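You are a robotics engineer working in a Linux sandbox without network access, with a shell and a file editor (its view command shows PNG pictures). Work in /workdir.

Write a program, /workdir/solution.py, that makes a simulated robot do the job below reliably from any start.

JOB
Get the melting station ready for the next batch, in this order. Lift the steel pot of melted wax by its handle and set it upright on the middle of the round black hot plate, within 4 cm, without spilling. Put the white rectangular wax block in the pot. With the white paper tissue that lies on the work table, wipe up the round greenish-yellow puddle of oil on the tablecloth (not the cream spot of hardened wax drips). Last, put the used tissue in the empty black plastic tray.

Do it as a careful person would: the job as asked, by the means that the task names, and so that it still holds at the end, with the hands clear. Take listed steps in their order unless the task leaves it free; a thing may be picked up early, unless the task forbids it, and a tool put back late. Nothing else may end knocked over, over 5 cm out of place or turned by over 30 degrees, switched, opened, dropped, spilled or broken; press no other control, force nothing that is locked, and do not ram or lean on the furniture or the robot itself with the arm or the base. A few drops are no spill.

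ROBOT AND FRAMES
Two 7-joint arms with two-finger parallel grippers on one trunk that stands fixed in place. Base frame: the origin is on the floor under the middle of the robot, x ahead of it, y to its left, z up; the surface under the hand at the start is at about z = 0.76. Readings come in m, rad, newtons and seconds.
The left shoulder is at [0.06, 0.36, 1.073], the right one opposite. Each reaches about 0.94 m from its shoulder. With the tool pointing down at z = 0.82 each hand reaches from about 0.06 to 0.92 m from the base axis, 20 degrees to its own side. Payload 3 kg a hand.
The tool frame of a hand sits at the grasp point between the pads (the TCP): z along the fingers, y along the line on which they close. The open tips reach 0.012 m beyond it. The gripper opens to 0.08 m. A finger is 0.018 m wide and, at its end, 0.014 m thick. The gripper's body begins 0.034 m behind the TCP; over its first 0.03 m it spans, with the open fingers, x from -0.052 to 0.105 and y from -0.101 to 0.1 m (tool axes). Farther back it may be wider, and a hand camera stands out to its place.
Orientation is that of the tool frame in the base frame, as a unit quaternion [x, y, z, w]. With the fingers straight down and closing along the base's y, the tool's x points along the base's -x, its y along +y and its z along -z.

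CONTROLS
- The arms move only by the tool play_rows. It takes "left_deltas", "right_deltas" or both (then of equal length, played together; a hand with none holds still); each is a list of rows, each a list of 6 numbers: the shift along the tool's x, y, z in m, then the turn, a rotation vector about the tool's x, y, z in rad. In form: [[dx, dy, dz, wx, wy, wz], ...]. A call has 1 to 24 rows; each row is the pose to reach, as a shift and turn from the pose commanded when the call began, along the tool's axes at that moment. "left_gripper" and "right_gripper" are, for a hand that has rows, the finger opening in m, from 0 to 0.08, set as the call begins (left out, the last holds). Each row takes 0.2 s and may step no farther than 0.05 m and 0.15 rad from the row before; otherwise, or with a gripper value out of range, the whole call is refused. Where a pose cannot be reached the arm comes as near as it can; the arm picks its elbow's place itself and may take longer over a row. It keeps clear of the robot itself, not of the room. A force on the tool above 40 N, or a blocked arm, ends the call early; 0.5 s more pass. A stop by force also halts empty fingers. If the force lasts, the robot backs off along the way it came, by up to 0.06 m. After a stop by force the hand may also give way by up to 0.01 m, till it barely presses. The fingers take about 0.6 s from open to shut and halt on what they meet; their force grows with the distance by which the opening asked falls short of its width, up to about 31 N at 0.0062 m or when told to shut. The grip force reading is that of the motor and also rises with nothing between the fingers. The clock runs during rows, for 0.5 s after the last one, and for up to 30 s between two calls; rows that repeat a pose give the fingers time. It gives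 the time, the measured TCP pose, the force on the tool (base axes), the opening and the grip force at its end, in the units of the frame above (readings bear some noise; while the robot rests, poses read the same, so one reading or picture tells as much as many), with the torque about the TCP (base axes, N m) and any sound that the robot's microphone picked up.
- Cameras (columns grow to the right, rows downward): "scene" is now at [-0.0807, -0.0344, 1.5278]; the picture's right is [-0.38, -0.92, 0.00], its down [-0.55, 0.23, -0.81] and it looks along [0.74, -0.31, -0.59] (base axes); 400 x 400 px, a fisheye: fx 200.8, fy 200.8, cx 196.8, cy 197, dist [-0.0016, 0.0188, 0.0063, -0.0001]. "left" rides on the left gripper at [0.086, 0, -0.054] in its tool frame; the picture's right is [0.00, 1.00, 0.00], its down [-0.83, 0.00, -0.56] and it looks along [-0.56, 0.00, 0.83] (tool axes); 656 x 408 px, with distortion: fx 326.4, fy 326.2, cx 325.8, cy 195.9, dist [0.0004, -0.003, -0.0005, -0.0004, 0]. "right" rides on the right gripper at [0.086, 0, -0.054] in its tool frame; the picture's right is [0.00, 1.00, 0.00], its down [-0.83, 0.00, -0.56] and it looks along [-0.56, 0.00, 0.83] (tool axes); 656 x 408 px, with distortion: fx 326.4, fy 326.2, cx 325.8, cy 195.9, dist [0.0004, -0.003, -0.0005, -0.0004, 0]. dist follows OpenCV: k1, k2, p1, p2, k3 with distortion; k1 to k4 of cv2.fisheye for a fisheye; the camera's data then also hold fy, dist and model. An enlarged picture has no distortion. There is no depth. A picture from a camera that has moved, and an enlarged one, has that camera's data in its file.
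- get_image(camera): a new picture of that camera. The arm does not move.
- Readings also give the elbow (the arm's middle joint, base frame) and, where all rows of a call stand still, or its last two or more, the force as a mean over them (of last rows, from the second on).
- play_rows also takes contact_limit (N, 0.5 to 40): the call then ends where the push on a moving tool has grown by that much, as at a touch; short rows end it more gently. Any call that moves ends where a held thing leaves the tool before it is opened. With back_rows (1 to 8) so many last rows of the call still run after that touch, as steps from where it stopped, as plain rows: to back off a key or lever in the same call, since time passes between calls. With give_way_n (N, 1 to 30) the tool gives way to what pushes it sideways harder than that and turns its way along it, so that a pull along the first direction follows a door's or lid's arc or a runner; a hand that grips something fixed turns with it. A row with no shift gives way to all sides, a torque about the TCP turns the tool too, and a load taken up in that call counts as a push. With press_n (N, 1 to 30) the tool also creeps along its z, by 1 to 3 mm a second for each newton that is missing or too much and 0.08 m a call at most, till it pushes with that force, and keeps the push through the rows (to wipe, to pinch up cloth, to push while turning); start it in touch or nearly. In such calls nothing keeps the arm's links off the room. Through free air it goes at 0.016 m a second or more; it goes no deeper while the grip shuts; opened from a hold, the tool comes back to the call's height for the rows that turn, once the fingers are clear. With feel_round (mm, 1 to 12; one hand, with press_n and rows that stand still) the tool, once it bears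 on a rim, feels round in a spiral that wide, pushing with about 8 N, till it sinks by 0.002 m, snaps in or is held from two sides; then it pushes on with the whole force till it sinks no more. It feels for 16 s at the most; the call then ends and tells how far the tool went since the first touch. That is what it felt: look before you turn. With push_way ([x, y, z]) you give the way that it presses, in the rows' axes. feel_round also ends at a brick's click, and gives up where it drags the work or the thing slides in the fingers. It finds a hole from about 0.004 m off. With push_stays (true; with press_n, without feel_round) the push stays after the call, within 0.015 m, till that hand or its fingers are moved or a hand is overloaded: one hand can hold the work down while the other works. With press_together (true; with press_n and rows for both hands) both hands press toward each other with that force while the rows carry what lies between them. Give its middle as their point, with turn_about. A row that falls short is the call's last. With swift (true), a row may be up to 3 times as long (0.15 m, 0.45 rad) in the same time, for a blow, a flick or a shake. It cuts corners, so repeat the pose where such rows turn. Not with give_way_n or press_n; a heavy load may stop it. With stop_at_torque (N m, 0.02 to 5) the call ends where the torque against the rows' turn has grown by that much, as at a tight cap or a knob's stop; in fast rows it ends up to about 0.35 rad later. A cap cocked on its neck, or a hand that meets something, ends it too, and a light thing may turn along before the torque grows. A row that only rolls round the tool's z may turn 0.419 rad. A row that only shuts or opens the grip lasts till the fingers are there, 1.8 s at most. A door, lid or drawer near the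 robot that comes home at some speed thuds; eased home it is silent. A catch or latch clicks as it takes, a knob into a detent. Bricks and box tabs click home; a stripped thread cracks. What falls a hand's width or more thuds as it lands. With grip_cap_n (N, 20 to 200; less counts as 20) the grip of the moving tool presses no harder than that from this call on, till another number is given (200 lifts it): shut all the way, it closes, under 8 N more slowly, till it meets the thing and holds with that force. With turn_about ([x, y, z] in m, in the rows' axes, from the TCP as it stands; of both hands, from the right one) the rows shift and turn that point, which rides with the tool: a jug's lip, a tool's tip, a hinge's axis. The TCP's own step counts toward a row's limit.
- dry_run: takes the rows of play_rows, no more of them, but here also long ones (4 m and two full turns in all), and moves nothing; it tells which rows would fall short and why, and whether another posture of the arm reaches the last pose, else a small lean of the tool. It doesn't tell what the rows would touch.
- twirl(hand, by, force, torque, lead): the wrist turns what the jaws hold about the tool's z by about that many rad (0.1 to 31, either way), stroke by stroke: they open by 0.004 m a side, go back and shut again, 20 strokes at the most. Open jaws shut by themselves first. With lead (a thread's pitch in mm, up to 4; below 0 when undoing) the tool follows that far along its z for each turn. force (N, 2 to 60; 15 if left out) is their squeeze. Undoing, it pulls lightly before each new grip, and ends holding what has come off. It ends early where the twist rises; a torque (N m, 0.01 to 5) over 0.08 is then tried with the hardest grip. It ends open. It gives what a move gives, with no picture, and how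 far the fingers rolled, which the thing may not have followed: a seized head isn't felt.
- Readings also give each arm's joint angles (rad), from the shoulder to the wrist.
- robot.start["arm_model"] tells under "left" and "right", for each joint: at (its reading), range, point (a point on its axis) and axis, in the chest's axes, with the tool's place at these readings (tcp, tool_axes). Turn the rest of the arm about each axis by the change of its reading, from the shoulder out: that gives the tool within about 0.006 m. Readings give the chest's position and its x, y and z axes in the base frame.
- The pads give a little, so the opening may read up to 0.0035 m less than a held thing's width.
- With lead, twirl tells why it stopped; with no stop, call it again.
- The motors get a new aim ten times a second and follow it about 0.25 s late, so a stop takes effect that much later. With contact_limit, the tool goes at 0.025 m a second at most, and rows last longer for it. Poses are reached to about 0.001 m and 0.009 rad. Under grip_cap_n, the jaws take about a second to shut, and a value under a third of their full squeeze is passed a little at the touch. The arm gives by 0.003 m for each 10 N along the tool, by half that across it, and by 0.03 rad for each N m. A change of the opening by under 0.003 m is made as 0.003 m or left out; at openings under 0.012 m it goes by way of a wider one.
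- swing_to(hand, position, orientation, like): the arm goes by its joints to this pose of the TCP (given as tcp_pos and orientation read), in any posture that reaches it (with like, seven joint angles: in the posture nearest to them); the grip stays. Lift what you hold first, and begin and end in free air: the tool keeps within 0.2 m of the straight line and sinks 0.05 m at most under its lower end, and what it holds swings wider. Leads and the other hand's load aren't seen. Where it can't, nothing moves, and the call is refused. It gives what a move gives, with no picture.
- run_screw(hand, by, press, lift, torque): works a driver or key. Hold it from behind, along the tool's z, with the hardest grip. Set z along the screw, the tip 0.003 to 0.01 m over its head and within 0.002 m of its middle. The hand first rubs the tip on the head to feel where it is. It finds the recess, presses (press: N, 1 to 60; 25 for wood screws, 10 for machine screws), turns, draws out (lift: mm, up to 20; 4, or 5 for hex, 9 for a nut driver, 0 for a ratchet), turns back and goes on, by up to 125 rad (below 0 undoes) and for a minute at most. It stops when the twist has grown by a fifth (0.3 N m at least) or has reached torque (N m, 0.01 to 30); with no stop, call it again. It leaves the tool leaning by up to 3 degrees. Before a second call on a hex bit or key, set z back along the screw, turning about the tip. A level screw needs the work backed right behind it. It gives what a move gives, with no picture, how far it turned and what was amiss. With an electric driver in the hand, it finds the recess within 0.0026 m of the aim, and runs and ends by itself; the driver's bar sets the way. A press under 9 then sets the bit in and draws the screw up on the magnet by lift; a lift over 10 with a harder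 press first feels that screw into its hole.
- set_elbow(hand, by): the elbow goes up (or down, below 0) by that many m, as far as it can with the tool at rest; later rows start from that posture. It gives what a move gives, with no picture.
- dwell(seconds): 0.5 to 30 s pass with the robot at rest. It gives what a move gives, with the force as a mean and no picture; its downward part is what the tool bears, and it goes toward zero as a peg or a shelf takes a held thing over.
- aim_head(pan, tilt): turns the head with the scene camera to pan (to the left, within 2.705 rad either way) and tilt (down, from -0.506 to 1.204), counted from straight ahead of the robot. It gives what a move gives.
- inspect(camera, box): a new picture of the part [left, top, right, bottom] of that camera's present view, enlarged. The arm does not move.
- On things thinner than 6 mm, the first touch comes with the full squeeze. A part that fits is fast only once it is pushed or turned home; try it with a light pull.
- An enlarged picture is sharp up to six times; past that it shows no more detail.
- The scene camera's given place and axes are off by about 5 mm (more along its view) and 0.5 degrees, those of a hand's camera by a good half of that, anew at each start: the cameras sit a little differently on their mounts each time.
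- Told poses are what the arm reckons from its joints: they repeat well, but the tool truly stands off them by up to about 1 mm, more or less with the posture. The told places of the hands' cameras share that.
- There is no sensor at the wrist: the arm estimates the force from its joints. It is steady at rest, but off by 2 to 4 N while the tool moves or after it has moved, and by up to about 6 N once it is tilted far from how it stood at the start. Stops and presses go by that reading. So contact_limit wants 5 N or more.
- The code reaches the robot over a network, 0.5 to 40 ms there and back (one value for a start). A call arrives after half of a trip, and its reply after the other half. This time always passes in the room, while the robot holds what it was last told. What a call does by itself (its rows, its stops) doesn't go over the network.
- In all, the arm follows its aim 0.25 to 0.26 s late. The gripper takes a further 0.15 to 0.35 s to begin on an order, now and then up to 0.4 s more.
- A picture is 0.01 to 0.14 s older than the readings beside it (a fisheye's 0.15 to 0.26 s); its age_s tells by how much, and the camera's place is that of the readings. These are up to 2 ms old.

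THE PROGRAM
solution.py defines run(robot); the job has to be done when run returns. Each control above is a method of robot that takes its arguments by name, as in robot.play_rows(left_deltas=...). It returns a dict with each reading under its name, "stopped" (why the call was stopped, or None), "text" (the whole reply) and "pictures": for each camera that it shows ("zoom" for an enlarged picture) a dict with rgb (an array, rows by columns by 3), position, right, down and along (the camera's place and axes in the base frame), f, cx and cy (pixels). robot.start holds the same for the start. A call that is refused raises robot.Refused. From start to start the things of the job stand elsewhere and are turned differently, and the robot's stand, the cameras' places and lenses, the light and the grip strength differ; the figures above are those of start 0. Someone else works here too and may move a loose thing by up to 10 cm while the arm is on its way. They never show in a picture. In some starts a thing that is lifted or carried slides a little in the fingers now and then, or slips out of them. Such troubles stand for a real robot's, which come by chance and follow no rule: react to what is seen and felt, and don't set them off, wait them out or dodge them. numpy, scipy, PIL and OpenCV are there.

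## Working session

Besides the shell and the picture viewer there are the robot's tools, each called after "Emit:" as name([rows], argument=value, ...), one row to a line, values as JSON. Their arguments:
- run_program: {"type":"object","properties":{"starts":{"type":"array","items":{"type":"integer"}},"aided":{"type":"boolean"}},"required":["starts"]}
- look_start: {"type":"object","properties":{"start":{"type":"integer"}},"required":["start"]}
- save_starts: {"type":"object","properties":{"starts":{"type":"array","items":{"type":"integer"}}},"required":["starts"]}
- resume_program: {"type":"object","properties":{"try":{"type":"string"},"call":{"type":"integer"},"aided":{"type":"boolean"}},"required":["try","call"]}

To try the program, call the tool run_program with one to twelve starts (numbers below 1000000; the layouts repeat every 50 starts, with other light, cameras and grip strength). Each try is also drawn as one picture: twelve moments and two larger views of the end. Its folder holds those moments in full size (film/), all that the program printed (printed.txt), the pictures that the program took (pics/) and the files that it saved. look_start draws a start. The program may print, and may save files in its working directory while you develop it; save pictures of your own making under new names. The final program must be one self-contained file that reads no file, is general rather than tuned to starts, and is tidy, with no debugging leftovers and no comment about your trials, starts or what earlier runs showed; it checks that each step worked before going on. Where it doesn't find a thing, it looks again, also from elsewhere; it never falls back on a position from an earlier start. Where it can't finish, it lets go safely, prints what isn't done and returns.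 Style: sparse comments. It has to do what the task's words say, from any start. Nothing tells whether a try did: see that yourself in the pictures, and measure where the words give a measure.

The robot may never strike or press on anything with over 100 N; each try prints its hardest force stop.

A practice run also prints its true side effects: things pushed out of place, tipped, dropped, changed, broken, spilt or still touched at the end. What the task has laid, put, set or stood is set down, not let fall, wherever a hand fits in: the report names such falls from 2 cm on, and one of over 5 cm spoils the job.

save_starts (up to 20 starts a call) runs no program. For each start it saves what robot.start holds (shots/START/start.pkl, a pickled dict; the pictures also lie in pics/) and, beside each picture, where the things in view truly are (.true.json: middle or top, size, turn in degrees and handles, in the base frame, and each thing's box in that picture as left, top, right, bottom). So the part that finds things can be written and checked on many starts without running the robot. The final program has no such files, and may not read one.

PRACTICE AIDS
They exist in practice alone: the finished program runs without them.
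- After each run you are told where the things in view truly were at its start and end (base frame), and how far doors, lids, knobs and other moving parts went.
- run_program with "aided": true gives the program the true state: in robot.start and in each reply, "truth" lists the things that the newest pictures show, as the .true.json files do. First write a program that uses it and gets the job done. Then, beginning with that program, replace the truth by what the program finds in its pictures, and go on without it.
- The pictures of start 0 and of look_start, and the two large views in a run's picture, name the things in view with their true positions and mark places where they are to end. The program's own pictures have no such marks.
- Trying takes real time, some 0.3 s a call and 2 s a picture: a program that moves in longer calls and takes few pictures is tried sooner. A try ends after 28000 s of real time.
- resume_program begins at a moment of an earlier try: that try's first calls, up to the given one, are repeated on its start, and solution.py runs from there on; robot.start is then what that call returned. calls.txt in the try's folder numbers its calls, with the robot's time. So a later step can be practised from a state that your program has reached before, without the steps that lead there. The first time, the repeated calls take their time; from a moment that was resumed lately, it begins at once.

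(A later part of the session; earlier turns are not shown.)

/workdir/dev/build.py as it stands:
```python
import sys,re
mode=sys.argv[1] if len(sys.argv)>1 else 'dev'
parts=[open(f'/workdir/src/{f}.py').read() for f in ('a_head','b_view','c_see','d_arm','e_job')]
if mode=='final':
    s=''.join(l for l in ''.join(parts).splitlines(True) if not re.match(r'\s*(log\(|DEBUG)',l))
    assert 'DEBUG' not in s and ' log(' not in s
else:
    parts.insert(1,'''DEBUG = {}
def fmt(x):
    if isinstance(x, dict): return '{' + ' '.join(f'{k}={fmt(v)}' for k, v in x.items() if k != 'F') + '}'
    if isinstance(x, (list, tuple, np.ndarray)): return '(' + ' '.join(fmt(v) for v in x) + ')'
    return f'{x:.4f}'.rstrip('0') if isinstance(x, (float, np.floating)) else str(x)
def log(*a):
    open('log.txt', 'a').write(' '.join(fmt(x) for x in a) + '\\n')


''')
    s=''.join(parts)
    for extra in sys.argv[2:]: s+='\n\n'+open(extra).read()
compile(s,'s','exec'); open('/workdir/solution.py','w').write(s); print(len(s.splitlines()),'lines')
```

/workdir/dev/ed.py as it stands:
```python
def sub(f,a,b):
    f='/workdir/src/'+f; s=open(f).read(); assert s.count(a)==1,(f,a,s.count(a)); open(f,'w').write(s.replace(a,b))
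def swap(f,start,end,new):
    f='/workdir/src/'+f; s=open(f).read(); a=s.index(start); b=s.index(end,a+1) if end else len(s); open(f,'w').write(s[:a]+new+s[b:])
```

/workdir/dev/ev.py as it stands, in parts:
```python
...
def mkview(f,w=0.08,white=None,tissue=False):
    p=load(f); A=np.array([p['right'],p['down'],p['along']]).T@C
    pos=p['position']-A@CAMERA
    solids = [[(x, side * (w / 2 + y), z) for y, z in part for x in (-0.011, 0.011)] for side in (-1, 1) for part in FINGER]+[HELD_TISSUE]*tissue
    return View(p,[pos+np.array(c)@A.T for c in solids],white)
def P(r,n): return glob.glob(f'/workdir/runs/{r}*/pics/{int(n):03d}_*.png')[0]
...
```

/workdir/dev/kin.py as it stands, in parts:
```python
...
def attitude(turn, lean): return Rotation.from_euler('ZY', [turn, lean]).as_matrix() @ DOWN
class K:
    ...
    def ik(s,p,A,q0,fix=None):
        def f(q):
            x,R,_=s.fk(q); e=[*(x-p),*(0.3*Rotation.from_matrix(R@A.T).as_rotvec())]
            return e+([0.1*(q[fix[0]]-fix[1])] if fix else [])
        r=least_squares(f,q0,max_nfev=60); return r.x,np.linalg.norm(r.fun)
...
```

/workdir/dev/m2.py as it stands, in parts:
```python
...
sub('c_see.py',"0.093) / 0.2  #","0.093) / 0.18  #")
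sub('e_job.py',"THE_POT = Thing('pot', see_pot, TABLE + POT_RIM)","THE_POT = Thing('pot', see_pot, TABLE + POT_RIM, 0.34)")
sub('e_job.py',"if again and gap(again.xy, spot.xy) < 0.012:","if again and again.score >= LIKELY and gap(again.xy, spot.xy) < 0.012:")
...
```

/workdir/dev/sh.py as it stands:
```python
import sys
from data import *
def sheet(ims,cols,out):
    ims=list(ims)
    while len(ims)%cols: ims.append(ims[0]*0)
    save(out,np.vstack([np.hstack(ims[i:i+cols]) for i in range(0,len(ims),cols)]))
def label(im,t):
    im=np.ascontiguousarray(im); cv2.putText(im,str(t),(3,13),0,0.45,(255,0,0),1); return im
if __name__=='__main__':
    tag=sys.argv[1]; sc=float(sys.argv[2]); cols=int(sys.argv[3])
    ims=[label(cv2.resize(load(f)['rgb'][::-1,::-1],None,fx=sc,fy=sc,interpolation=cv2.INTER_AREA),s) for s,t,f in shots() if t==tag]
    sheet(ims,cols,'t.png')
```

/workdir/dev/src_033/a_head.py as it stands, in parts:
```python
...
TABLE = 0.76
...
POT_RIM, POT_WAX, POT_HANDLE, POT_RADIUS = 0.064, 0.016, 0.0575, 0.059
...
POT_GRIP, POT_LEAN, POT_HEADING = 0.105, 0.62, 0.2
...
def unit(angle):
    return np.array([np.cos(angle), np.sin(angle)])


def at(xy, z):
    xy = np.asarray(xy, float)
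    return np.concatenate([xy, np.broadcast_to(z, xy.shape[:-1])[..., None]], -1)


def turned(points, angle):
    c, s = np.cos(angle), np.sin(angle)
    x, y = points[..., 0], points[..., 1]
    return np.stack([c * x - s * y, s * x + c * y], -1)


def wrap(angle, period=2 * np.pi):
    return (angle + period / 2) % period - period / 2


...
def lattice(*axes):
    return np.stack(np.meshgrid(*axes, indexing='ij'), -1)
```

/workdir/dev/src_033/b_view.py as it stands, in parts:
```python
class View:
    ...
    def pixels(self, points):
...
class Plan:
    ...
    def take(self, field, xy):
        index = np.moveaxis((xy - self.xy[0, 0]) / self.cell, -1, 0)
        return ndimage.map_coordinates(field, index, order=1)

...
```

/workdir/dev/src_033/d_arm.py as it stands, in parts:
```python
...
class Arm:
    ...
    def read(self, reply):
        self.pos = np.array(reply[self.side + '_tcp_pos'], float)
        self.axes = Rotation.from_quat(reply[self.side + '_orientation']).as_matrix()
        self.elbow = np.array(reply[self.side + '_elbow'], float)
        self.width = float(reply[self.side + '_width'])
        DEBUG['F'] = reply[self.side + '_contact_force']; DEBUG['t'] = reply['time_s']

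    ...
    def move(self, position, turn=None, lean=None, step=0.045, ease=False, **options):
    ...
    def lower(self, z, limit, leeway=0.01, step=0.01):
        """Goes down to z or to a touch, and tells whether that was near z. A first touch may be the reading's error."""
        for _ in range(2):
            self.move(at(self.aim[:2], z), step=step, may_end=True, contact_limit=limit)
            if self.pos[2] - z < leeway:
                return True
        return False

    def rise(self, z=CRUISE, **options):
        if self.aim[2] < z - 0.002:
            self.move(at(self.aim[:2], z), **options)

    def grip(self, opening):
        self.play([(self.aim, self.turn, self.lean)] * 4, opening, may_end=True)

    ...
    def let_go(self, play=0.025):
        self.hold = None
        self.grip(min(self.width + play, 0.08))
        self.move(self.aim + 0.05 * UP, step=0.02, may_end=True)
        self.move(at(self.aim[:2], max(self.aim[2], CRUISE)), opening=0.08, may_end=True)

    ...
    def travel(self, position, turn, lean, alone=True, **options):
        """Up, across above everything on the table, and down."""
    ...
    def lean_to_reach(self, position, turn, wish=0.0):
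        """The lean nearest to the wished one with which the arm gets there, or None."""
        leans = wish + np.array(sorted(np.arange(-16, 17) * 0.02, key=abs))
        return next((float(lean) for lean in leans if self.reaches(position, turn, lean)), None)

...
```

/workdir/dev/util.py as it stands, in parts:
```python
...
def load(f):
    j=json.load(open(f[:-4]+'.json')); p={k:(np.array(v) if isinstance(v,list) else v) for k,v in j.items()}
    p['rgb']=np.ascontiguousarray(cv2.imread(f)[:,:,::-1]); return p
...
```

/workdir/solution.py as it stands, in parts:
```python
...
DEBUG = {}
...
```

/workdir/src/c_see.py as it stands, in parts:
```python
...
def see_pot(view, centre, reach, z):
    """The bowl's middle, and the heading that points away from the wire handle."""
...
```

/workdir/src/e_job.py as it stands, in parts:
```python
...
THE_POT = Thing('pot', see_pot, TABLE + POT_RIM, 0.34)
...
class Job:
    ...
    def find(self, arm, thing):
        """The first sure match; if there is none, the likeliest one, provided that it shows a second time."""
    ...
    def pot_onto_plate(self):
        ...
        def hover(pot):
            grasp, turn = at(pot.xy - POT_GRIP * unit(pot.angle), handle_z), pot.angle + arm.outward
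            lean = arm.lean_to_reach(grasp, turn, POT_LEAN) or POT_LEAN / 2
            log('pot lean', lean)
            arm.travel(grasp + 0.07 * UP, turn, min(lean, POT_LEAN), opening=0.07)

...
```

```bash
cd /workdir/dev; cat > k2.py <<'E'
from kin import *
k=K('left'); rng=k.m['range']
np.set_printoptions(precision=2,suppress=True)
for bowl in ([0.58,0.09],[0.47,0.14],[0.66,0.15]):
    print(bowl)
    for hs in (np.arange(0,-1.7,-0.2),np.arange(0,5.7,0.2)):
        q=np.array([0,-0.2,0,2.2,0,0.6,-2.8])
        for h in hs:
            p=at(np.array(bowl)-0.105*unit(h),0.8175); A=attitude(h-np.pi,0.62)
            q,e=k.ik(p,A,q,(2,0.0))
            bad=[i+1 for i in range(7) if not rng[i][0]<q[i]<rng[i][1]]
            if h<-0.5 or h>4.3 or abs(h-1.6)<0.01 or abs(h-3.2)<0.01 or bad or e>0.003: print(' ',round(h,1),q,round(e,3),bad)
E
python k2.py
```

```text
[0.58, 0.09]
  -0.2 [ 0.75  0.48  0.    2.63  0.58 -0.59 -3.17] 0.0 [6]
  -0.4 [ 0.56  0.46  0.    2.7   0.15 -0.63 -3.14] 0.0 [6]
  -0.6 [ 0.36  0.46  0.    2.69 -0.24 -0.63 -3.15] 0.0 [6]
  -0.8 [ 0.17  0.48  0.    2.61 -0.68 -0.58 -3.09] 0.0 [6]
  -1.0 [ 0.02  0.54  0.    2.42 -1.21 -0.54 -2.86] 0.0 []
  -1.2 [-0.03  0.64 -0.    2.15 -1.75 -0.59 -2.52] 0.0 [6]
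  -1.4 [-0.02  0.76 -0.    1.87 -2.08 -0.72 -2.31] 0.0 [6]
  -1.6 [ 0.01  0.89 -0.    1.59 -2.29 -0.88 -2.23] 0.0 [6]
  0.2 [ 0.98  0.62 -0.    2.21  1.65 -0.57 -3.7 ] 0.0 [7]
  0.4 [ 0.98  0.73  0.    1.93  2.03 -0.69 -3.94] 0.0 [6, 7]
  0.6 [ 0.96  0.86  0.    1.65  2.25 -0.85 -4.04] 0.0 [6, 7]
  0.8 [ 0.93  1.01  0.    1.35  2.41 -1.03 -4.09] 0.0 [6, 7]
  1.0 [ 0.88  1.22  0.    0.94  2.52 -1.26 -4.12] 0.0 [6, 7]
  1.2 [ 0.84  1.46  0.    0.48  2.59 -1.49 -4.13] 0.019 [6, 7]
  1.4 [ 0.8   1.45  0.01  0.48  2.63 -1.51 -4.  ] 0.051 [6, 7]
  1.6 [ 0.76  1.44  0.01  0.48  2.69 -1.54 -3.87] 0.079 [6, 7]
  1.8 [ 0.71  1.44  0.01  0.47  2.76 -1.56 -3.73] 0.103 [6, 7]
  2.0 [ 0.66  1.43  0.01  0.47  2.83 -1.58 -3.6 ] 0.123 [6]
  2.2 [ 0.61  1.43  0.01  0.47  2.92 -1.59 -3.46] 0.139 [5, 6]
  2.4 [ 0.55  1.43  0.01  0.47  3.01 -1.6  -3.33] 0.149 [5, 6]
  2.6 [ 0.5   1.42  0.    0.47  3.11 -1.61 -3.19] 0.153 [5, 6]
  2.8 [ 0.44  1.42 -0.    0.47  3.21 -1.61 -3.05] 0.152 [5, 6]
  3.0 [ 0.38  1.43 -0.01  0.47  3.3  -1.6  -2.91] 0.145 [5, 6]
  3.2 [ 0.33  1.43 -0.01  0.47  3.39 -1.59 -2.77] 0.134 [5, 6]
  3.4 [ 0.28  1.43 -0.01  0.47  3.48 -1.57 -2.63] 0.117 [5, 6]
  3.6 [ 0.23  1.44 -0.01  0.48  3.55 -1.55 -2.5 ] 0.095 [5, 6]
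  3.8 [ 0.18  1.45 -0.01  0.48  3.62 -1.53 -2.37] 0.069 [5, 6]
  4.0 [ 0.14  1.45 -0.01  0.48  3.67 -1.5  -2.24] 0.04 [5, 6]
  4.2 [ 0.11  1.46 -0.    0.48  3.71 -1.47 -2.11] 0.007 [5, 6]
  4.4 [ 0.06  1.13 -0.    1.12  3.8  -1.16 -2.18] 0.0 [5, 6]
  4.6 [ 0.02  0.95 -0.    1.47  3.93 -0.96 -2.21] 0.0 [5, 6]
  4.8 [-0.01  0.81  0.    1.76  4.1  -0.78 -2.27] 0.0 [5, 6]
  5.0 [-0.03  0.69  0.    2.03  4.37 -0.64 -2.41] 0.0 [5, 6]
  5.2 [-0.01  0.58  0.    2.31  4.83 -0.55 -2.71] 0.0 [5]
  5.4 [ 0.1   0.5   0.    2.55  5.4  -0.56 -3.02] 0.0 [5]
  5.6 [ 0.28  0.47 -0.    2.67  5.87 -0.61 -3.14] 0.0 [5, 6]
[0.47, 0.14]
  -0.4 [ 0.51  0.11 -0.    2.73 -2.94  0.32 -0.11] 0.0 [5]
  -0.6 [ 0.47  0.11 -0.    2.73 -3.38  0.32  0.12] 0.0 [5]
  -0.8 [ 0.42  0.11 -0.    2.73 -3.8   0.36  0.31] 0.0 [5]
  -1.0 [ 0.35  0.12 -0.    2.73 -4.18  0.42  0.44] 0.0 [5]
  -1.2 [ 0.26  0.15  0.    2.69 -4.52  0.5   0.52] 0.0 [5]
  -1.4 [ 0.19  0.19 -0.    2.63 -4.82  0.58  0.57] 0.0 [5]
  -1.6 [ 0.14  0.25  0.    2.54 -5.08  0.67  0.6 ] 0.0 [5]
  1.6 [ 0.79  0.58  0.    1.93 -0.45  1.16 -0.46] 0.0 []
  3.2 [0.32 0.72 0.   1.66 0.22 1.35 0.26] 0.0 []
  4.4 [0.11 0.34 0.   2.38 0.91 0.8  0.6 ] 0.0 []
  4.6 [ 0.13  0.27 -0.    2.49  1.11  0.71  0.6 ] 0.0 []
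  4.8 [0.17 0.22 0.   2.59 1.35 0.61 0.58] 0.0 []
  5.0 [ 0.23  0.17 -0.    2.67  1.63  0.53  0.55] 0.0 []
  5.2 [0.31 0.13 0.   2.72 1.96 0.45 0.48] 0.0 []
  5.4 [ 0.39  0.12 -0.    2.73  2.32  0.38  0.37] 0.0 []
  5.6 [0.45 0.11 0.   2.73 2.73 0.33 0.21] 0.0 []
[0.66, 0.15]
  -0.6 [ 0.09  0.53 -0.    2.48 -0.63 -0.51 -3.  ] 0.0 []
  -0.8 [-0.06  0.59  0.    2.28 -1.23 -0.48 -2.7 ] 0.0 []
  -1.0 [-0.11  0.7  -0.    1.99 -1.8  -0.56 -2.32] 0.0 []
  -1.2 [-0.11  0.83 -0.    1.7  -2.12 -0.72 -2.14] 0.0 [6]
  -1.4 [-0.09  0.98 -0.    1.39 -2.32 -0.91 -2.06] 0.0 [6]
  -1.6 [-0.06  1.2  -0.    0.97 -2.45 -1.15 -2.01] 0.0 [6]
  0.2 [ 0.76  0.63 -0.    2.18  1.47 -0.5  -3.74] 0.0 [7]
  0.4 [ 0.79  0.75 -0.    1.88  1.94 -0.62 -4.05] 0.0 [6, 7]
  0.6 [ 0.78  0.88  0.    1.59  2.2  -0.78 -4.18] 0.0 [6, 7]
  0.8 [ 0.76  1.05 -0.    1.26  2.37 -0.99 -4.24] 0.0 [6, 7]
  1.0 [ 0.72  1.35 -0.    0.67  2.5  -1.29 -4.32] 0.0 [6, 7]
  1.2 [ 0.69  1.45  0.01  0.49  2.54 -1.4  -4.24] 0.034 [6, 7]
  1.4 [ 0.67  1.44  0.01  0.48  2.58 -1.43 -4.11] 0.068 [6, 7]
  1.6 [ 0.63  1.43  0.02  0.48  2.63 -1.46 -3.98] 0.099 [6, 7]
  1.8 [ 0.59  1.43  0.02  0.48  2.69 -1.48 -3.84] 0.127 [6, 7]
  2.0 [ 0.55  1.42  0.02  0.47  2.76 -1.5  -3.71] 0.151 [6, 7]
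  2.2 [ 0.5   1.41  0.02  0.47  2.84 -1.52 -3.57] 0.17 [6]
  2.4 [ 0.45  1.41  0.01  0.47  2.93 -1.53 -3.43] 0.184 [5, 6]
  2.6 [ 0.39  1.41  0.01  0.47  3.03 -1.54 -3.29] 0.193 [5, 6]
  2.8 [ 0.34  1.41  0.    0.47  3.14 -1.54 -3.14] 0.196 [5, 6]
  3.0 [ 0.28  1.41 -0.01  0.47  3.24 -1.54 -3.  ] 0.193 [5, 6]
  3.2 [ 0.23  1.41 -0.01  0.47  3.34 -1.53 -2.86] 0.184 [5, 6]
  3.4 [ 0.18  1.41 -0.02  0.47  3.44 -1.52 -2.72] 0.171 [5, 6]
  3.6 [ 0.13  1.42 -0.02  0.47  3.52 -1.5  -2.58] 0.152 [5, 6]
  3.8 [ 0.08  1.42 -0.02  0.48  3.59 -1.48 -2.45] 0.128 [5, 6]
  4.0 [ 0.04  1.43 -0.02  0.48  3.65 -1.46 -2.31] 0.1 [5, 6]
  4.2 [ 0.01  1.44 -0.01  0.48  3.7  -1.43 -2.18] 0.069 [5, 6]
  4.4 [-0.02  1.44 -0.01  0.48  3.74 -1.4  -2.05] 0.035 [5, 6]
  4.6 [-0.04  1.49 -0.    0.41  3.77 -1.39 -1.88] 0.0 [5, 6]
  4.8 [-0.03  1.83  0.   -0.25  3.76 -1.53 -1.53] 0.0 [2, 4, 5, 6]
  5.0 [-0.02  2.    0.   -0.56  3.74 -1.53 -1.27] 0.0 [2, 4, 5, 6]
  5.2 [ 0.02  2.12  0.   -0.8   3.68 -1.5  -1.02] 0.0 [2, 4, 5, 6]
  5.4 [ 0.07  2.21 -0.   -0.98  3.58 -1.46 -0.76] 0.0 [2, 4, 5, 6]
  5.6 [ 0.15  2.28  0.   -1.11  3.44 -1.43 -0.49] 0.0 [2, 4, 5, 6]
```

```bash
cd /workdir/dev; cat > k2.py <<'E'
from kin import *
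k=K('left'); rng=k.m['range']
np.set_printoptions(precision=2,suppress=True)
for bowl in ([0.58,0.09],[0.47,0.14],[0.49,0.05],[0.66,0.15]):
    print(bowl)
    for hs in (np.arange(3.2,-1.7,-0.1),np.arange(3.2,5.9,0.1)):
        q=np.array([0.32,0.72,0,1.66,0.22,1.35,0.26]); row=[]
        for h in hs:
            p=at(np.array(bowl)-0.105*unit(h),0.8175); A=attitude(h-np.pi,0.62)
            qq,e=k.ik(p,A,q,(2,0.0))
            if e<0.003: q=qq
            bad=''.join(str(i+1) for i in range(7) if not rng[i][0]<qq[i]<rng[i][1])+'R'*bool(e>0.003)
            if bad: row.append(f'{h:.1f}:{bad}')
            if abs(h+0.3)<0.01 or abs(h-4.7)<0.01: row.append(f'[{h:.1f} {q[4:]}]')
        print('  ',*row)
E
python k2.py
```

```text
[0.58, 0.09]
   3.1:R 3.0:R 2.9:R 2.8:R 2.7:R 2.6:R 2.5:R 2.4:R 2.3:R [-0.3 [-2.61  0.19 -0.39]] -0.4:5 -0.5:5 -0.6:5 -0.7:5 -0.8:5 -0.9:5 -1.0:5 -1.1:5 -1.2:5 -1.3:5 -1.4:5 -1.5:5 -1.6:5
   [4.7 [1.1  0.69 0.81]] 5.8:5
[0.47, 0.14]
   [-0.3 [-2.72  0.33 -0.21]] -0.4:5 -0.5:5 -0.6:5 -0.7:5 -0.8:5 -0.9:5 -1.0:5 -1.1:5 -1.2:5 -1.3:5 -1.4:5 -1.5:5 -1.6:5
   [4.7 [1.22 0.66 0.6 ]] 5.7:5 5.8:5
[0.49, 0.05]
   [-0.3 [-2.38  0.31 -0.44]] -0.6:5 -0.7:5 -0.8:5 -0.9:5 -1.0:5 -1.1:5 -1.2:5 -1.3:5 -1.4:5 -1.5:5 -1.6:5
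   [4.7 [1.33 0.6  0.7 ]] 5.6:5 5.7:5 5.8:5
[0.66, 0.15]
   3.2:R 3.1:R 3.0:R 2.9:R 2.8:R 2.7:R 2.6:R 2.5:R 2.4:R 2.3:R 2.2:R 2.1:R 2.0:R -0.3:5 [-0.3 [-2.98  0.08 -0.15]] -0.4:5 -0.5:5 -0.6:5 -0.7:5 -0.8:5 -0.9:5 -1.0:5 -1.1:5 -1.2:5 -1.3:5 -1.4:5 -1.5:5 -1.6:5
   3.2:R 3.3:R 3.4:R 3.5:R 3.6:R 3.8:4 3.9:4 4.0:24 4.1:24 4.2:24 4.3:24 4.4:24 4.5:24 4.6:24 4.7:24 [4.7 [0.64 1.83 1.69]] 4.8:24 4.9:24 5.0:24 5.1:24 5.2:247 5.3:247 5.4:247 5.5:247 5.6:247 5.7:247 5.8:247
```

```bash
cd /workdir; grep -h 'pot lean' runs/*/log.txt | sort | uniq -c; grep -l 'pot lean 0.[2345]' runs/*/log.txt; cd dev; cat > k3.py <<'E'
from ev import *
import pickle,types
exec(open('/workdir/src/d_arm.py').read())
rb=types.SimpleNamespace(start=pickle.load(open('/workdir/shots/0/start.pkl','rb')))
a=Arm(rb,'left')
for y in (0.04,0.09,0.14,0.19):
    print(y,[(x,a.lean_to_reach(at([x+0.055,y],0.8175),0.0,POT_LEAN)) for x in (0.48,0.53,0.58,0.63,0.68)])
E
python k3.py
```

```text
      1 pot lean 0.5
      2 pot lean 0.52
     62 pot lean 0.62
runs/022_start102/log.txt
runs/026_start152/log.txt
runs/031_start202/log.txt
0.04 [(0.48, 0.62), (0.53, 0.62), (0.58, 0.62), (0.63, 0.48), (0.68, None)]
0.09 [(0.48, 0.62), (0.53, 0.62), (0.58, 0.62), (0.63, 0.58), (0.68, 0.36)]
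0.14 [(0.48, 0.62), (0.53, 0.62), (0.58, 0.62), (0.63, 0.62), (0.68, 0.42)]
0.19 [(0.48, 0.62), (0.53, 0.62), (0.58, 0.62), (0.63, 0.62), (0.68, 0.48)]
```

```bash
cd /workdir/dev; cat > m3.py <<'E'
from ed import *
sub('e_job.py',"""            grasp, turn = at(pot.xy - POT_GRIP * unit(pot.angle), handle_z), pot.angle + arm.outward
""","""            grasp = at(pot.xy - POT_GRIP * unit(pot.angle), handle_z)
            turn = arm.outward + 2.3 + wrap(pot.angle - 2.3)  # the way round that the wrist allows
""")
E
python m3.py
cat > x9.py <<'E'
import os, re
_Job = Job
class Job(_Job):
    def __init__(self, robot):
        super().__init__(robot)
        s = int(re.search(r'start(\d+)', os.getcwd()).group(1))
        h = {0: 1.57, 1: 4.71, 2: 3.3, 3: -0.7}[s // 50 % 4]
        arm = self.left; z = TABLE + POT_HANDLE
        pot = self.find(arm, THE_POT)
        arm.travel(at(pot.xy - POT_GRIP * unit(pot.angle), z + 0.07), pot.angle + arm.outward, POT_LEAN, opening=0.07)
        arm.lower(z, 8, leeway=0.003); arm.grip(0.045); arm.take('pot', 0.026, 0.038)
        arm.rise(z + 0.1, step=0.015, ease=True)
        goal = np.array([0.53, 0.12])
        try:
            arm.move(at(goal - POT_GRIP * unit(h), z + 0.1), h + arm.outward, step=0.02, ease=True)
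        except Setback as e:
            log('PRE failed', e)
        arm.move(at(arm.aim[:2], z + 0.015), step=0.015, ease=True, may_end=True)
        arm.lower(z - 0.001, 10, step=0.003); arm.let_go()
        arm.travel(np.array([0.5, 0.2, 1.1]), 0.0, 0.0, may_end=True)
        log('PRE done', h, DEBUG['t']); self.last.clear()
E
cd ..; python dev/build.py dev dev/x9.py
```

```text
1048 lines
```

Emit:
run_program(starts=[216,266,316,366])

```text
start 216: the program ran to its end; ended at 265 s after 143 calls; force stops 0; side effects: none; picture: runs/037_start216/film.png
truly, at the start (base frame, m): melting pot middle [0.53, 0.09, 0.792], turned -90.0 degrees; hot plate top [0.83, 0.21, 0.832], turned -90.0 degrees; wax block middle [0.34, -0.172, 0.769], turned -90.0 degrees; paper tissue middle [0.681, -0.113, 0.767], its own corners [[0.685, -0.064, 0.766], [0.681, -0.064, 0.766], [0.681, -0.064, 0.767], [0.685, -0.064, 0.767]], 29% lying open; black plastic tray middle [0.574, -0.484, 0.772], turned -149.0 degrees; plastic beaker middle [0.768, 0.045, 0.816], turned -132.0 degrees; fringed coaster middle [0.718, -0.334, 0.762], turned -90.0 degrees; heat dial middle [0.786, 0.15, 0.782], turned to 0.0 degrees (shut 0.0, open 180.0); wood slice coaster middle [0.764, 0.049, 0.765], turned -50.0 degrees; power strip switch middle [0.619, 0.363, 0.79], turned to 12.0 degrees (shut -12.0, open 12.0); wicked tealight tin middle [0.767, -0.181, 0.77], turned 4.0 degrees; hot plate cord middle [0.638, 0.307, 0.749]
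truly, at the end (base frame, m): melting pot middle [0.785, 0.204, 0.864], turned -77.0 degrees; hot plate top [0.83, 0.21, 0.832], turned -90.0 degrees; wax block middle [0.832, 0.215, 0.845], turned 174.0 degrees; paper tissue middle [0.581, -0.479, 0.767], its own corners [[0.594, -0.476, 0.764], [0.586, -0.49, 0.766], [0.581, -0.472, 0.764], [0.58, -0.476, 0.764]], 8% lying open; black plastic tray middle [0.574, -0.484, 0.772], turned -149.0 degrees; power strip switch middle [0.619, 0.363, 0.79], turned to 12.0 degrees (shut -12.0, open 12.0); hot plate plug middle [0.7, 0.363, 0.79], turned -90.0 degrees; empty tealight tin middle [0.775, 0.406, 0.868], turned -93.0 degrees; empty tealight tin middle [0.749, 0.478, 0.87], turned -107.0 degrees; power strip middle [0.663, 0.363, 0.774], turned -90.0 degrees; empty tealight tin middle [0.763, 0.402, 0.847], turned -74.0 degrees; empty tealight tin middle [0.75, 0.446, 0.855], turned -90.0 degrees; empty tealight tin middle [0.753, 0.422, 0.84], turned -91.0 degrees; empty tealight tin middle [0.801, 0.395, 0.872], turned -80.0 degrees; hot plate cord middle [0.638, 0.307, 0.749]; empty tealight tin middle [0.755, 0.468, 0.84], turned -80.0 degrees
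truly, parts that move: heat dial turns from 0 (shut) to 180 (open) degrees: 0 at the start, 0 to 0 on the way, 0 at the end; power strip switch turns from -12 (shut) to 12 (open) degrees: 12 at the start, 12 to 12 on the way, 12 at the end

start 266: the program ran to its end; ended at 278 s after 135 calls; force stops 0; side effects: none; picture: runs/037_start266/film.png
truly, at the start (base frame, m): melting pot middle [0.53, 0.09, 0.792], turned -90.0 degrees; hot plate top [0.83, 0.21, 0.832], turned -90.0 degrees; wax block middle [0.34, -0.172, 0.769], turned -90.0 degrees; paper tissue middle [0.681, -0.113, 0.767], its own corners [[0.685, -0.064, 0.766], [0.681, -0.064, 0.766], [0.681, -0.064, 0.767], [0.685, -0.064, 0.767]], 29% lying open; black plastic tray middle [0.574, -0.484, 0.772], turned -149.0 degrees; power strip switch middle [0.619, 0.363, 0.79], turned to 12.0 degrees (shut -12.0, open 12.0); fringed coaster middle [0.718, -0.334, 0.762], turned -90.0 degrees; hot plate cord middle [0.638, 0.307, 0.749]; hot plate plug middle [0.7, 0.363, 0.79], turned -90.0 degrees; power strip middle [0.663, 0.363, 0.774], turned -90.0 degrees; plastic beaker middle [0.768, 0.045, 0.816], turned -132.0 degrees; empty tealight tin middle [0.775, 0.406, 0.868], turned -93.0 degrees; empty tealight tin middle [0.763, 0.402, 0.847], turned -74.0 degrees; empty tealight tin middle [0.801, 0.395, 0.872], turned -80.0 degrees; heat dial middle [0.786, 0.15, 0.782], turned to 0.0 degrees (shut 0.0, open 180.0); empty tealight tin middle [0.753, 0.422, 0.84], turned -91.0 degrees
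truly, at the end (base frame, m): melting pot middle [0.783, 0.201, 0.864], turned -80.0 degrees; hot plate top [0.83, 0.21, 0.832], turned -90.0 degrees; wax block middle [0.835, 0.202, 0.845], turned 175.0 degrees; paper tissue middle [0.568, -0.479, 0.767], its own corners [[0.587, -0.492, 0.764], [0.582, -0.486, 0.764], [0.566, -0.462, 0.764], [0.574, -0.461, 0.764]], 8% lying open; black plastic tray middle [0.574, -0.484, 0.772], turned -149.0 degrees; hot plate plug middle [0.7, 0.363, 0.79], turned -90.0 degrees; empty tealight tin middle [0.775, 0.406, 0.868], turned -93.0 degrees; empty tealight tin middle [0.749, 0.478, 0.87], turned -107.0 degrees; power strip middle [0.663, 0.363, 0.774], turned -90.0 degrees; empty tealight tin middle [0.763, 0.402, 0.847], turned -74.0 degrees; empty tealight tin middle [0.75, 0.446, 0.855], turned -90.0 degrees; empty tealight tin middle [0.753, 0.422, 0.84], turned -91.0 degrees; empty tealight tin middle [0.801, 0.395, 0.872], turned -80.0 degrees; hot plate cord middle [0.638, 0.307, 0.749]; empty tealight tin middle [0.755, 0.468, 0.84], turned -80.0 degrees; empty tealight tin middle [0.786, 0.452, 0.86], turned 172.0 degrees
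truly, parts that move: power strip switch turns from -12 (shut) to 12 (open) degrees: 12 at the start, 12 to 12 on the way, 12 at the end; heat dial turns from 0 (shut) to 180 (open) degrees: 0 at the start, 0 to 0 on the way, 0 at the end

start 316: the program ran to its end; ended at 277 s after 141 calls; force stops 0; side effects: none; picture: runs/037_start316/film.png
truly, at the start (base frame, m): melting pot middle [0.53, 0.09, 0.792], turned -90.0 degrees; hot plate top [0.83, 0.21, 0.832], turned -90.0 degrees; wax block middle [0.34, -0.172, 0.769], turned -90.0 degrees; paper tissue middle [0.681, -0.113, 0.767], its own corners [[0.685, -0.064, 0.766], [0.681, -0.064, 0.766], [0.681, -0.064, 0.767], [0.685, -0.064, 0.767]], 29% lying open; black plastic tray middle [0.574, -0.484, 0.772], turned -149.0 degrees; empty tealight tin middle [0.801, 0.395, 0.872], turned -80.0 degrees; empty tealight tin middle [0.775, 0.406, 0.868], turned -93.0 degrees; empty tealight tin middle [0.763, 0.402, 0.847], turned -74.0 degrees; empty tealight tin middle [0.829, 0.415, 0.878], turned -76.0 degrees; empty tealight tin middle [0.753, 0.422, 0.84], turned -91.0 degrees; hot plate plug middle [0.7, 0.363, 0.79], turned -90.0 degrees; empty tealight tin middle [0.75, 0.446, 0.855], turned -90.0 degrees; empty tealight tin middle [0.809, 0.42, 0.858], turned -88.0 degrees; power strip switch middle [0.619, 0.363, 0.79], turned to 12.0 degrees (shut -12.0, open 12.0); empty tealight tin middle [0.749, 0.478, 0.87], turned -107.0 degrees; empty tealight tin middle [0.786, 0.452, 0.86], turned 172.0 degrees
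truly, at the end (base frame, m): melting pot middle [0.782, 0.201, 0.864], turned -79.0 degrees; hot plate top [0.83, 0.21, 0.832], turned -90.0 degrees; wax block middle [0.83, 0.204, 0.845], turned 175.0 degrees; paper tissue middle [0.578, -0.478, 0.767], its own corners [[0.591, -0.48, 0.768], [0.588, -0.487, 0.764], [0.57, -0.459, 0.764], [0.578, -0.462, 0.765]], 9% lying open; black plastic tray middle [0.574, -0.484, 0.772], turned -149.0 degrees; hot plate plug middle [0.7, 0.363, 0.79], turned -90.0 degrees; empty tealight tin middle [0.775, 0.406, 0.868], turned -93.0 degrees; power strip middle [0.663, 0.363, 0.774], turned -90.0 degrees; empty tealight tin middle [0.749, 0.478, 0.87], turned -107.0 degrees; empty tealight tin middle [0.763, 0.402, 0.847], turned -74.0 degrees; empty tealight tin middle [0.75, 0.446, 0.855], turned -90.0 degrees; empty tealight tin middle [0.753, 0.422, 0.84], turned -91.0 degrees; empty tealight tin middle [0.801, 0.395, 0.872], turned -80.0 degrees; hot plate cord middle [0.638, 0.307, 0.749]; empty tealight tin middle [0.755, 0.468, 0.84], turned -80.0 degrees; empty tealight tin middle [0.786, 0.452, 0.86], turned 172.0 degrees
truly, parts that move: power strip switch turns from -12 (shut) to 12 (open) degrees: 12 at the start, 12 to 12 on the way, 12 at the end; heat dial turns from 0 (shut) to 180 (open) degrees: 0 at the start, 0 to 0 on the way, 0 at the end

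start 366: the program ran to its end; ended at 232 s after 127 calls; force stops 0; side effects: none; picture: runs/037_start366/film.png
truly, at the start (base frame, m): melting pot middle [0.53, 0.09, 0.792], turned -90.0 degrees; hot plate top [0.83, 0.21, 0.832], turned -90.0 degrees; wax block middle [0.34, -0.172, 0.769], turned -90.0 degrees; paper tissue middle [0.681, -0.113, 0.767], its own corners [[0.685, -0.064, 0.766], [0.681, -0.064, 0.766], [0.681, -0.064, 0.767], [0.685, -0.064, 0.767]], 29% lying open; black plastic tray middle [0.574, -0.484, 0.772], turned -149.0 degrees; plastic beaker middle [0.768, 0.045, 0.816], turned -132.0 degrees; power strip switch middle [0.619, 0.363, 0.79], turned to 12.0 degrees (shut -12.0, open 12.0); hot plate cord middle [0.638, 0.307, 0.749]; heat dial middle [0.786, 0.15, 0.782], turned to 0.0 degrees (shut 0.0, open 180.0); wood slice coaster middle [0.764, 0.049, 0.765], turned -50.0 degrees; hot plate plug middle [0.7, 0.363, 0.79], turned -90.0 degrees; power strip middle [0.663, 0.363, 0.774], turned -90.0 degrees; hot plate middle [0.83, 0.21, 0.796], turned -90.0 degrees; empty tealight tin middle [0.763, 0.402, 0.847], turned -74.0 degrees; empty tealight tin middle [0.775, 0.406, 0.868], turned -93.0 degrees; empty tealight tin middle [0.801, 0.395, 0.872], turned -80.0 degrees
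truly, at the end (base frame, m): melting pot middle [0.782, 0.201, 0.864], turned -77.0 degrees; hot plate top [0.83, 0.21, 0.832], turned -90.0 degrees; wax block middle [0.83, 0.205, 0.845], turned 174.0 degrees; paper tissue middle [0.569, -0.481, 0.767], its own corners [[0.579, -0.497, 0.767], [0.58, -0.481, 0.764], [0.569, -0.47, 0.764], [0.577, -0.469, 0.764]], 8% lying open; black plastic tray middle [0.574, -0.484, 0.772], turned -149.0 degrees; hot plate plug middle [0.7, 0.363, 0.79], turned -90.0 degrees; empty tealight tin middle [0.775, 0.406, 0.868], turned -93.0 degrees; power strip middle [0.663, 0.363, 0.774], turned -90.0 degrees; empty tealight tin middle [0.749, 0.478, 0.87], turned -107.0 degrees; empty tealight tin middle [0.763, 0.402, 0.847], turned -74.0 degrees; empty tealight tin middle [0.75, 0.446, 0.855], turned -90.0 degrees; empty tealight tin middle [0.753, 0.422, 0.84], turned -91.0 degrees; empty tealight tin middle [0.801, 0.395, 0.872], turned -80.0 degrees; hot plate cord middle [0.638, 0.307, 0.749]; empty tealight tin middle [0.755, 0.468, 0.84], turned -80.0 degrees; empty tealight tin middle [0.786, 0.452, 0.86], turned 172.0 degrees
truly, parts that move: power strip switch turns from -12 (shut) to 12 (open) degrees: 12 at the start, 12 to 12 on the way, 12 at the end; heat dial turns from 0 (shut) to 180 (open) degrees: 0 at the start, 0 to 0 on the way, 0 at the end
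```

```bash
cd /workdir; for s in 216 266 316 366; do echo "== $s"; grep -E 'PRE|close left pot \(|hover pot \(|pot lean|in hand|watch|stayed|SETBACK|ended left|elbow left|take pot' runs/037_start$s/log.txt | cut -c1-170; cat runs/037_start$s/printed.txt; done
```

```text
== 216
close left pot ((0.5791 0.0939) -0.0048 2.5292) {wax=0.8459 disc=2.3841 spout=0.2362 second=0.5081}
take pot 0.0328 21.3
PRE done 1.57 45.2
close left pot ((0.5356 0.1208) 1.529 2.2344) {wax=0.8468 disc=2.4141 spout=0.2344 second=1.9112}
pot lean 0.62
  elbow left (0.12 0.1049 1.2681)
hover pot ((0.5309 0.1183) 1.5312 2.6665) {wax=0.8419 disc=1.5435 spout=0.1649 second=0.}
in hand 0.0697 (0.1004 0.0066) {wax=0.7431 disc=1.0495}
take pot 0.033 69.6
watch ((0.8319 0.1982) 0. 1.1474)
in hand 0.033 (0.1016 0.0027) {wax=0.7367 disc=0.9668}
stayed 0.9842
  elbow left (0.231 0.19 1.2931)
  elbow left (0.045 0.4649 1.3819)
== 266
close left pot ((0.5796 0.0863) -0.0033 2.2152) {wax=0.8405 disc=2.7611 spout=0.2362 second=0.4996}
take pot 0.0331 21.4
PRE done 4.71 64.9
close left pot ((0.5355 0.1193) -1.5228 3.5761) {wax=0.8411 disc=2.5897 spout=0.249 second=0.5453}
pot lean 0.62
hover pot ((0.5322 0.1215) -1.531 3.8411) {wax=0.8236 disc=1.6122 spout=0.3152 second=0.}
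in hand 0.0699 (0.1019 -0.0038) {wax=0.724 disc=1.3529}
take pot 0.0331 92.1
watch ((0.8287 0.2033) 0. 1.0132)
in hand 0.0331 (0.1014 -0.0048) {wax=0.7432 disc=1.1267}
stayed 0.9844
  elbow left (0.2889 0.4521 1.287)
  elbow left (0.0259 0.2571 1.381)
== 316
close left pot ((0.5787 0.0901) 0.0042 2.287) {wax=0.842 disc=2.6106 spout=0.247 second=0.5106}
take pot 0.0324 22.3
PRE done 3.3 55.1
  elbow left (-0.0212 0.2911 1.3821)
close left pot ((0.5281 0.118) 3.325 2.2919) {wax=0.8425 disc=2.628 spout=0.2311 second=0.5397}
pot lean 0.62
hover pot ((0.5297 0.1196) 3.3145 3.4124) {wax=0.3235 disc=1.4926 spout=0.3136 second=0.}
in hand 0.0698 (0.102 -0.0022) {wax=0.3404 disc=1.3125}
take pot 0.0328 81.4
watch ((0.8335 0.1983) 0. 1.0639)
in hand 0.0328 (0.1024 -0.0018) {wax=0.7279 disc=1.1276}
stayed 0.8537
  elbow left (0.0001 0.2 1.3512)
  elbow left (0.2251 0.1911 1.298)
  elbow left (0.045 0.4578 1.3841)
== 366
close left pot ((0.5792 0.0871) -0.0003 1.8338) {wax=0.8318 disc=2.7264 spout=0.2226 second=0.6247}
take pot 0.0328 20.7
  elbow left (0.1021 0.457 1.382)
PRE done -0.7 46.
close left pot ((0.5312 0.1199) -0.676 4.0067) {wax=0.8319 disc=2.7344 spout=0.1936 second=0.2614}
pot lean 0.52
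  elbow left (0.1139 0.4641 1.378)
hover pot ((0.5297 0.1215) -0.6775 4.0342) {wax=0.8155 disc=1.6834 spout=0.2382 second=0.}
in hand 0.0697 (0.1035 -0.0002) {wax=0.6509 disc=1.1377}
take pot 0.0328 68.1
watch ((0.8285 0.2074) 0. 0.9467)
in hand 0.0328 (0.1026 -0.0003) {wax=0.6952 disc=1.1571}
stayed 0.9872
  elbow left (0.2241 0.1899 1.299)
  elbow left (0.0451 0.465 1.382)
```

```bash
cd /workdir/dev; ls ../runs/037_start216/pics/*.png | xargs -n1 basename | head -12 | tr '\n' ' '; python - <<'E'
from ev import *
fs=[f for f in sorted(glob.glob('/workdir/runs/037_start216/pics/*left.png')) if '/000_' not in f]
ims=[]
for f,c,a in ((fs[5],(0.5356,0.1208),1.529),(P('033_start38',11),None,None),(P('031_start202',11),None,None),(P('036_start83',9),None,None)):
    p=load(f); v=mkview(f); o=see_pot(v,np.array(c or (0.53,0.1)),0.15,TABLE+POT_RIM); print(f,o)
    xy=o.xy+turned(lattice(np.arange(-0.19,0.19,0.0004),np.arange(-0.05,0.05,0.0004)),o.angle)
    ims.append(cv2.remap(v.rgb,v.pixels(at(xy,TABLE+POT_HANDLE)).astype(np.float32),None,cv2.INTER_CUBIC).clip(0,255).astype(np.uint8).transpose(1,0,2))
sheet(ims,1,'t.png')
E
```

```text
000_left.png 000_right.png 000_scene.png 004_left.png 006_left.png 028_left.png 030_left.png 032_left.png 035_left.png 040_left.png 042_left.png 052_right.png xargs: basename: terminated by signal 13
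Traceback (most recent call last):
  File "<stdin>", line 4, in <module>
  File "/workdir/dev/ev.py", line 12, in P
    def P(r,n): return glob.glob(f'/workdir/runs/{r}*/pics/{int(n):03d}_*.png')[0]
                       ~~~~~~~~~~~~~~~~~~~~~~~~~~~~~~~~~~~~~~~~~~~~~~~~~~~~~~~~^^^
IndexError: list index out of range
```

View /workdir/dev/t.png

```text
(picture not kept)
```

```bash
cd /workdir/dev; python - <<'E'
from ev import *
L=lambda r:[f for f in sorted(glob.glob(f'/workdir/runs/{r}/pics/*left.png')) if '/000_' not in f]
ims=[]
for f in (L('037_start216')[5],P('033_start38',11),P('031_start202',11),L('036_start83')[3]):
    v=mkview(f); o=see_pot(v,np.array((0.53,0.1)),0.15,TABLE+POT_RIM); print(f,o,DEBUG)
    xy=o.xy+turned(lattice(np.arange(-0.19,0.19,0.0004),np.arange(-0.045,0.045,0.0004)),o.angle)
    ims.append(cv2.remap(v.rgb,v.pixels(at(xy,TABLE+POT_HANDLE)).astype(np.float32),None,cv2.INTER_CUBIC).clip(0,255).astype(np.uint8).transpose(1,0,2))
sheet(ims,1,'t.png')
E
```

```text
/workdir/runs/037_start216/pics/035_left.png Spot(xy=array([0.535275, 0.12085 ]), angle=1.5327036732051065, score=np.float64(2.2792396608574776), size=None) {'wax': 0.8464828709323945, 'disc': 2.4114772471577672, 'spout': np.float64(0.2426235569948005), 'second': np.float64(1.9121783198668019)}
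/workdir/runs/033_start38/pics/011_left.png Spot(xy=array([0.50097956, 0.04183599]), angle=-0.14054632679489507, score=np.float64(2.4825356837970127), size=None) {'wax': 0.8363262550423494, 'disc': 2.7120018525191716, 'spout': np.float64(0.19477433651239792), 'second': np.float64(0.8374186678500732)}
/workdir/runs/031_start202/pics/011_left.png Spot(xy=array([0.54402307, 0.16495837]), angle=-0.16154632679489508, score=np.float64(1.1439803533288684), size=None) {'wax': 0.8411601448730105, 'disc': 2.762179744147238, 'spout': np.float64(0.17756749333517727), 'second': np.float64(0.4416668031677687)}
/workdir/runs/036_start83/pics/011_left.png Spot(xy=array([0.45452121, 0.14972945]), angle=3.0835463267948984, score=np.float64(2.3923917131979695), size=None) {'wax': 0.8290000803833136, 'disc': 2.229016543793065, 'spout': np.float64(0.22822991333345802), 'second': np.float64(0.9627828963656218)}
```

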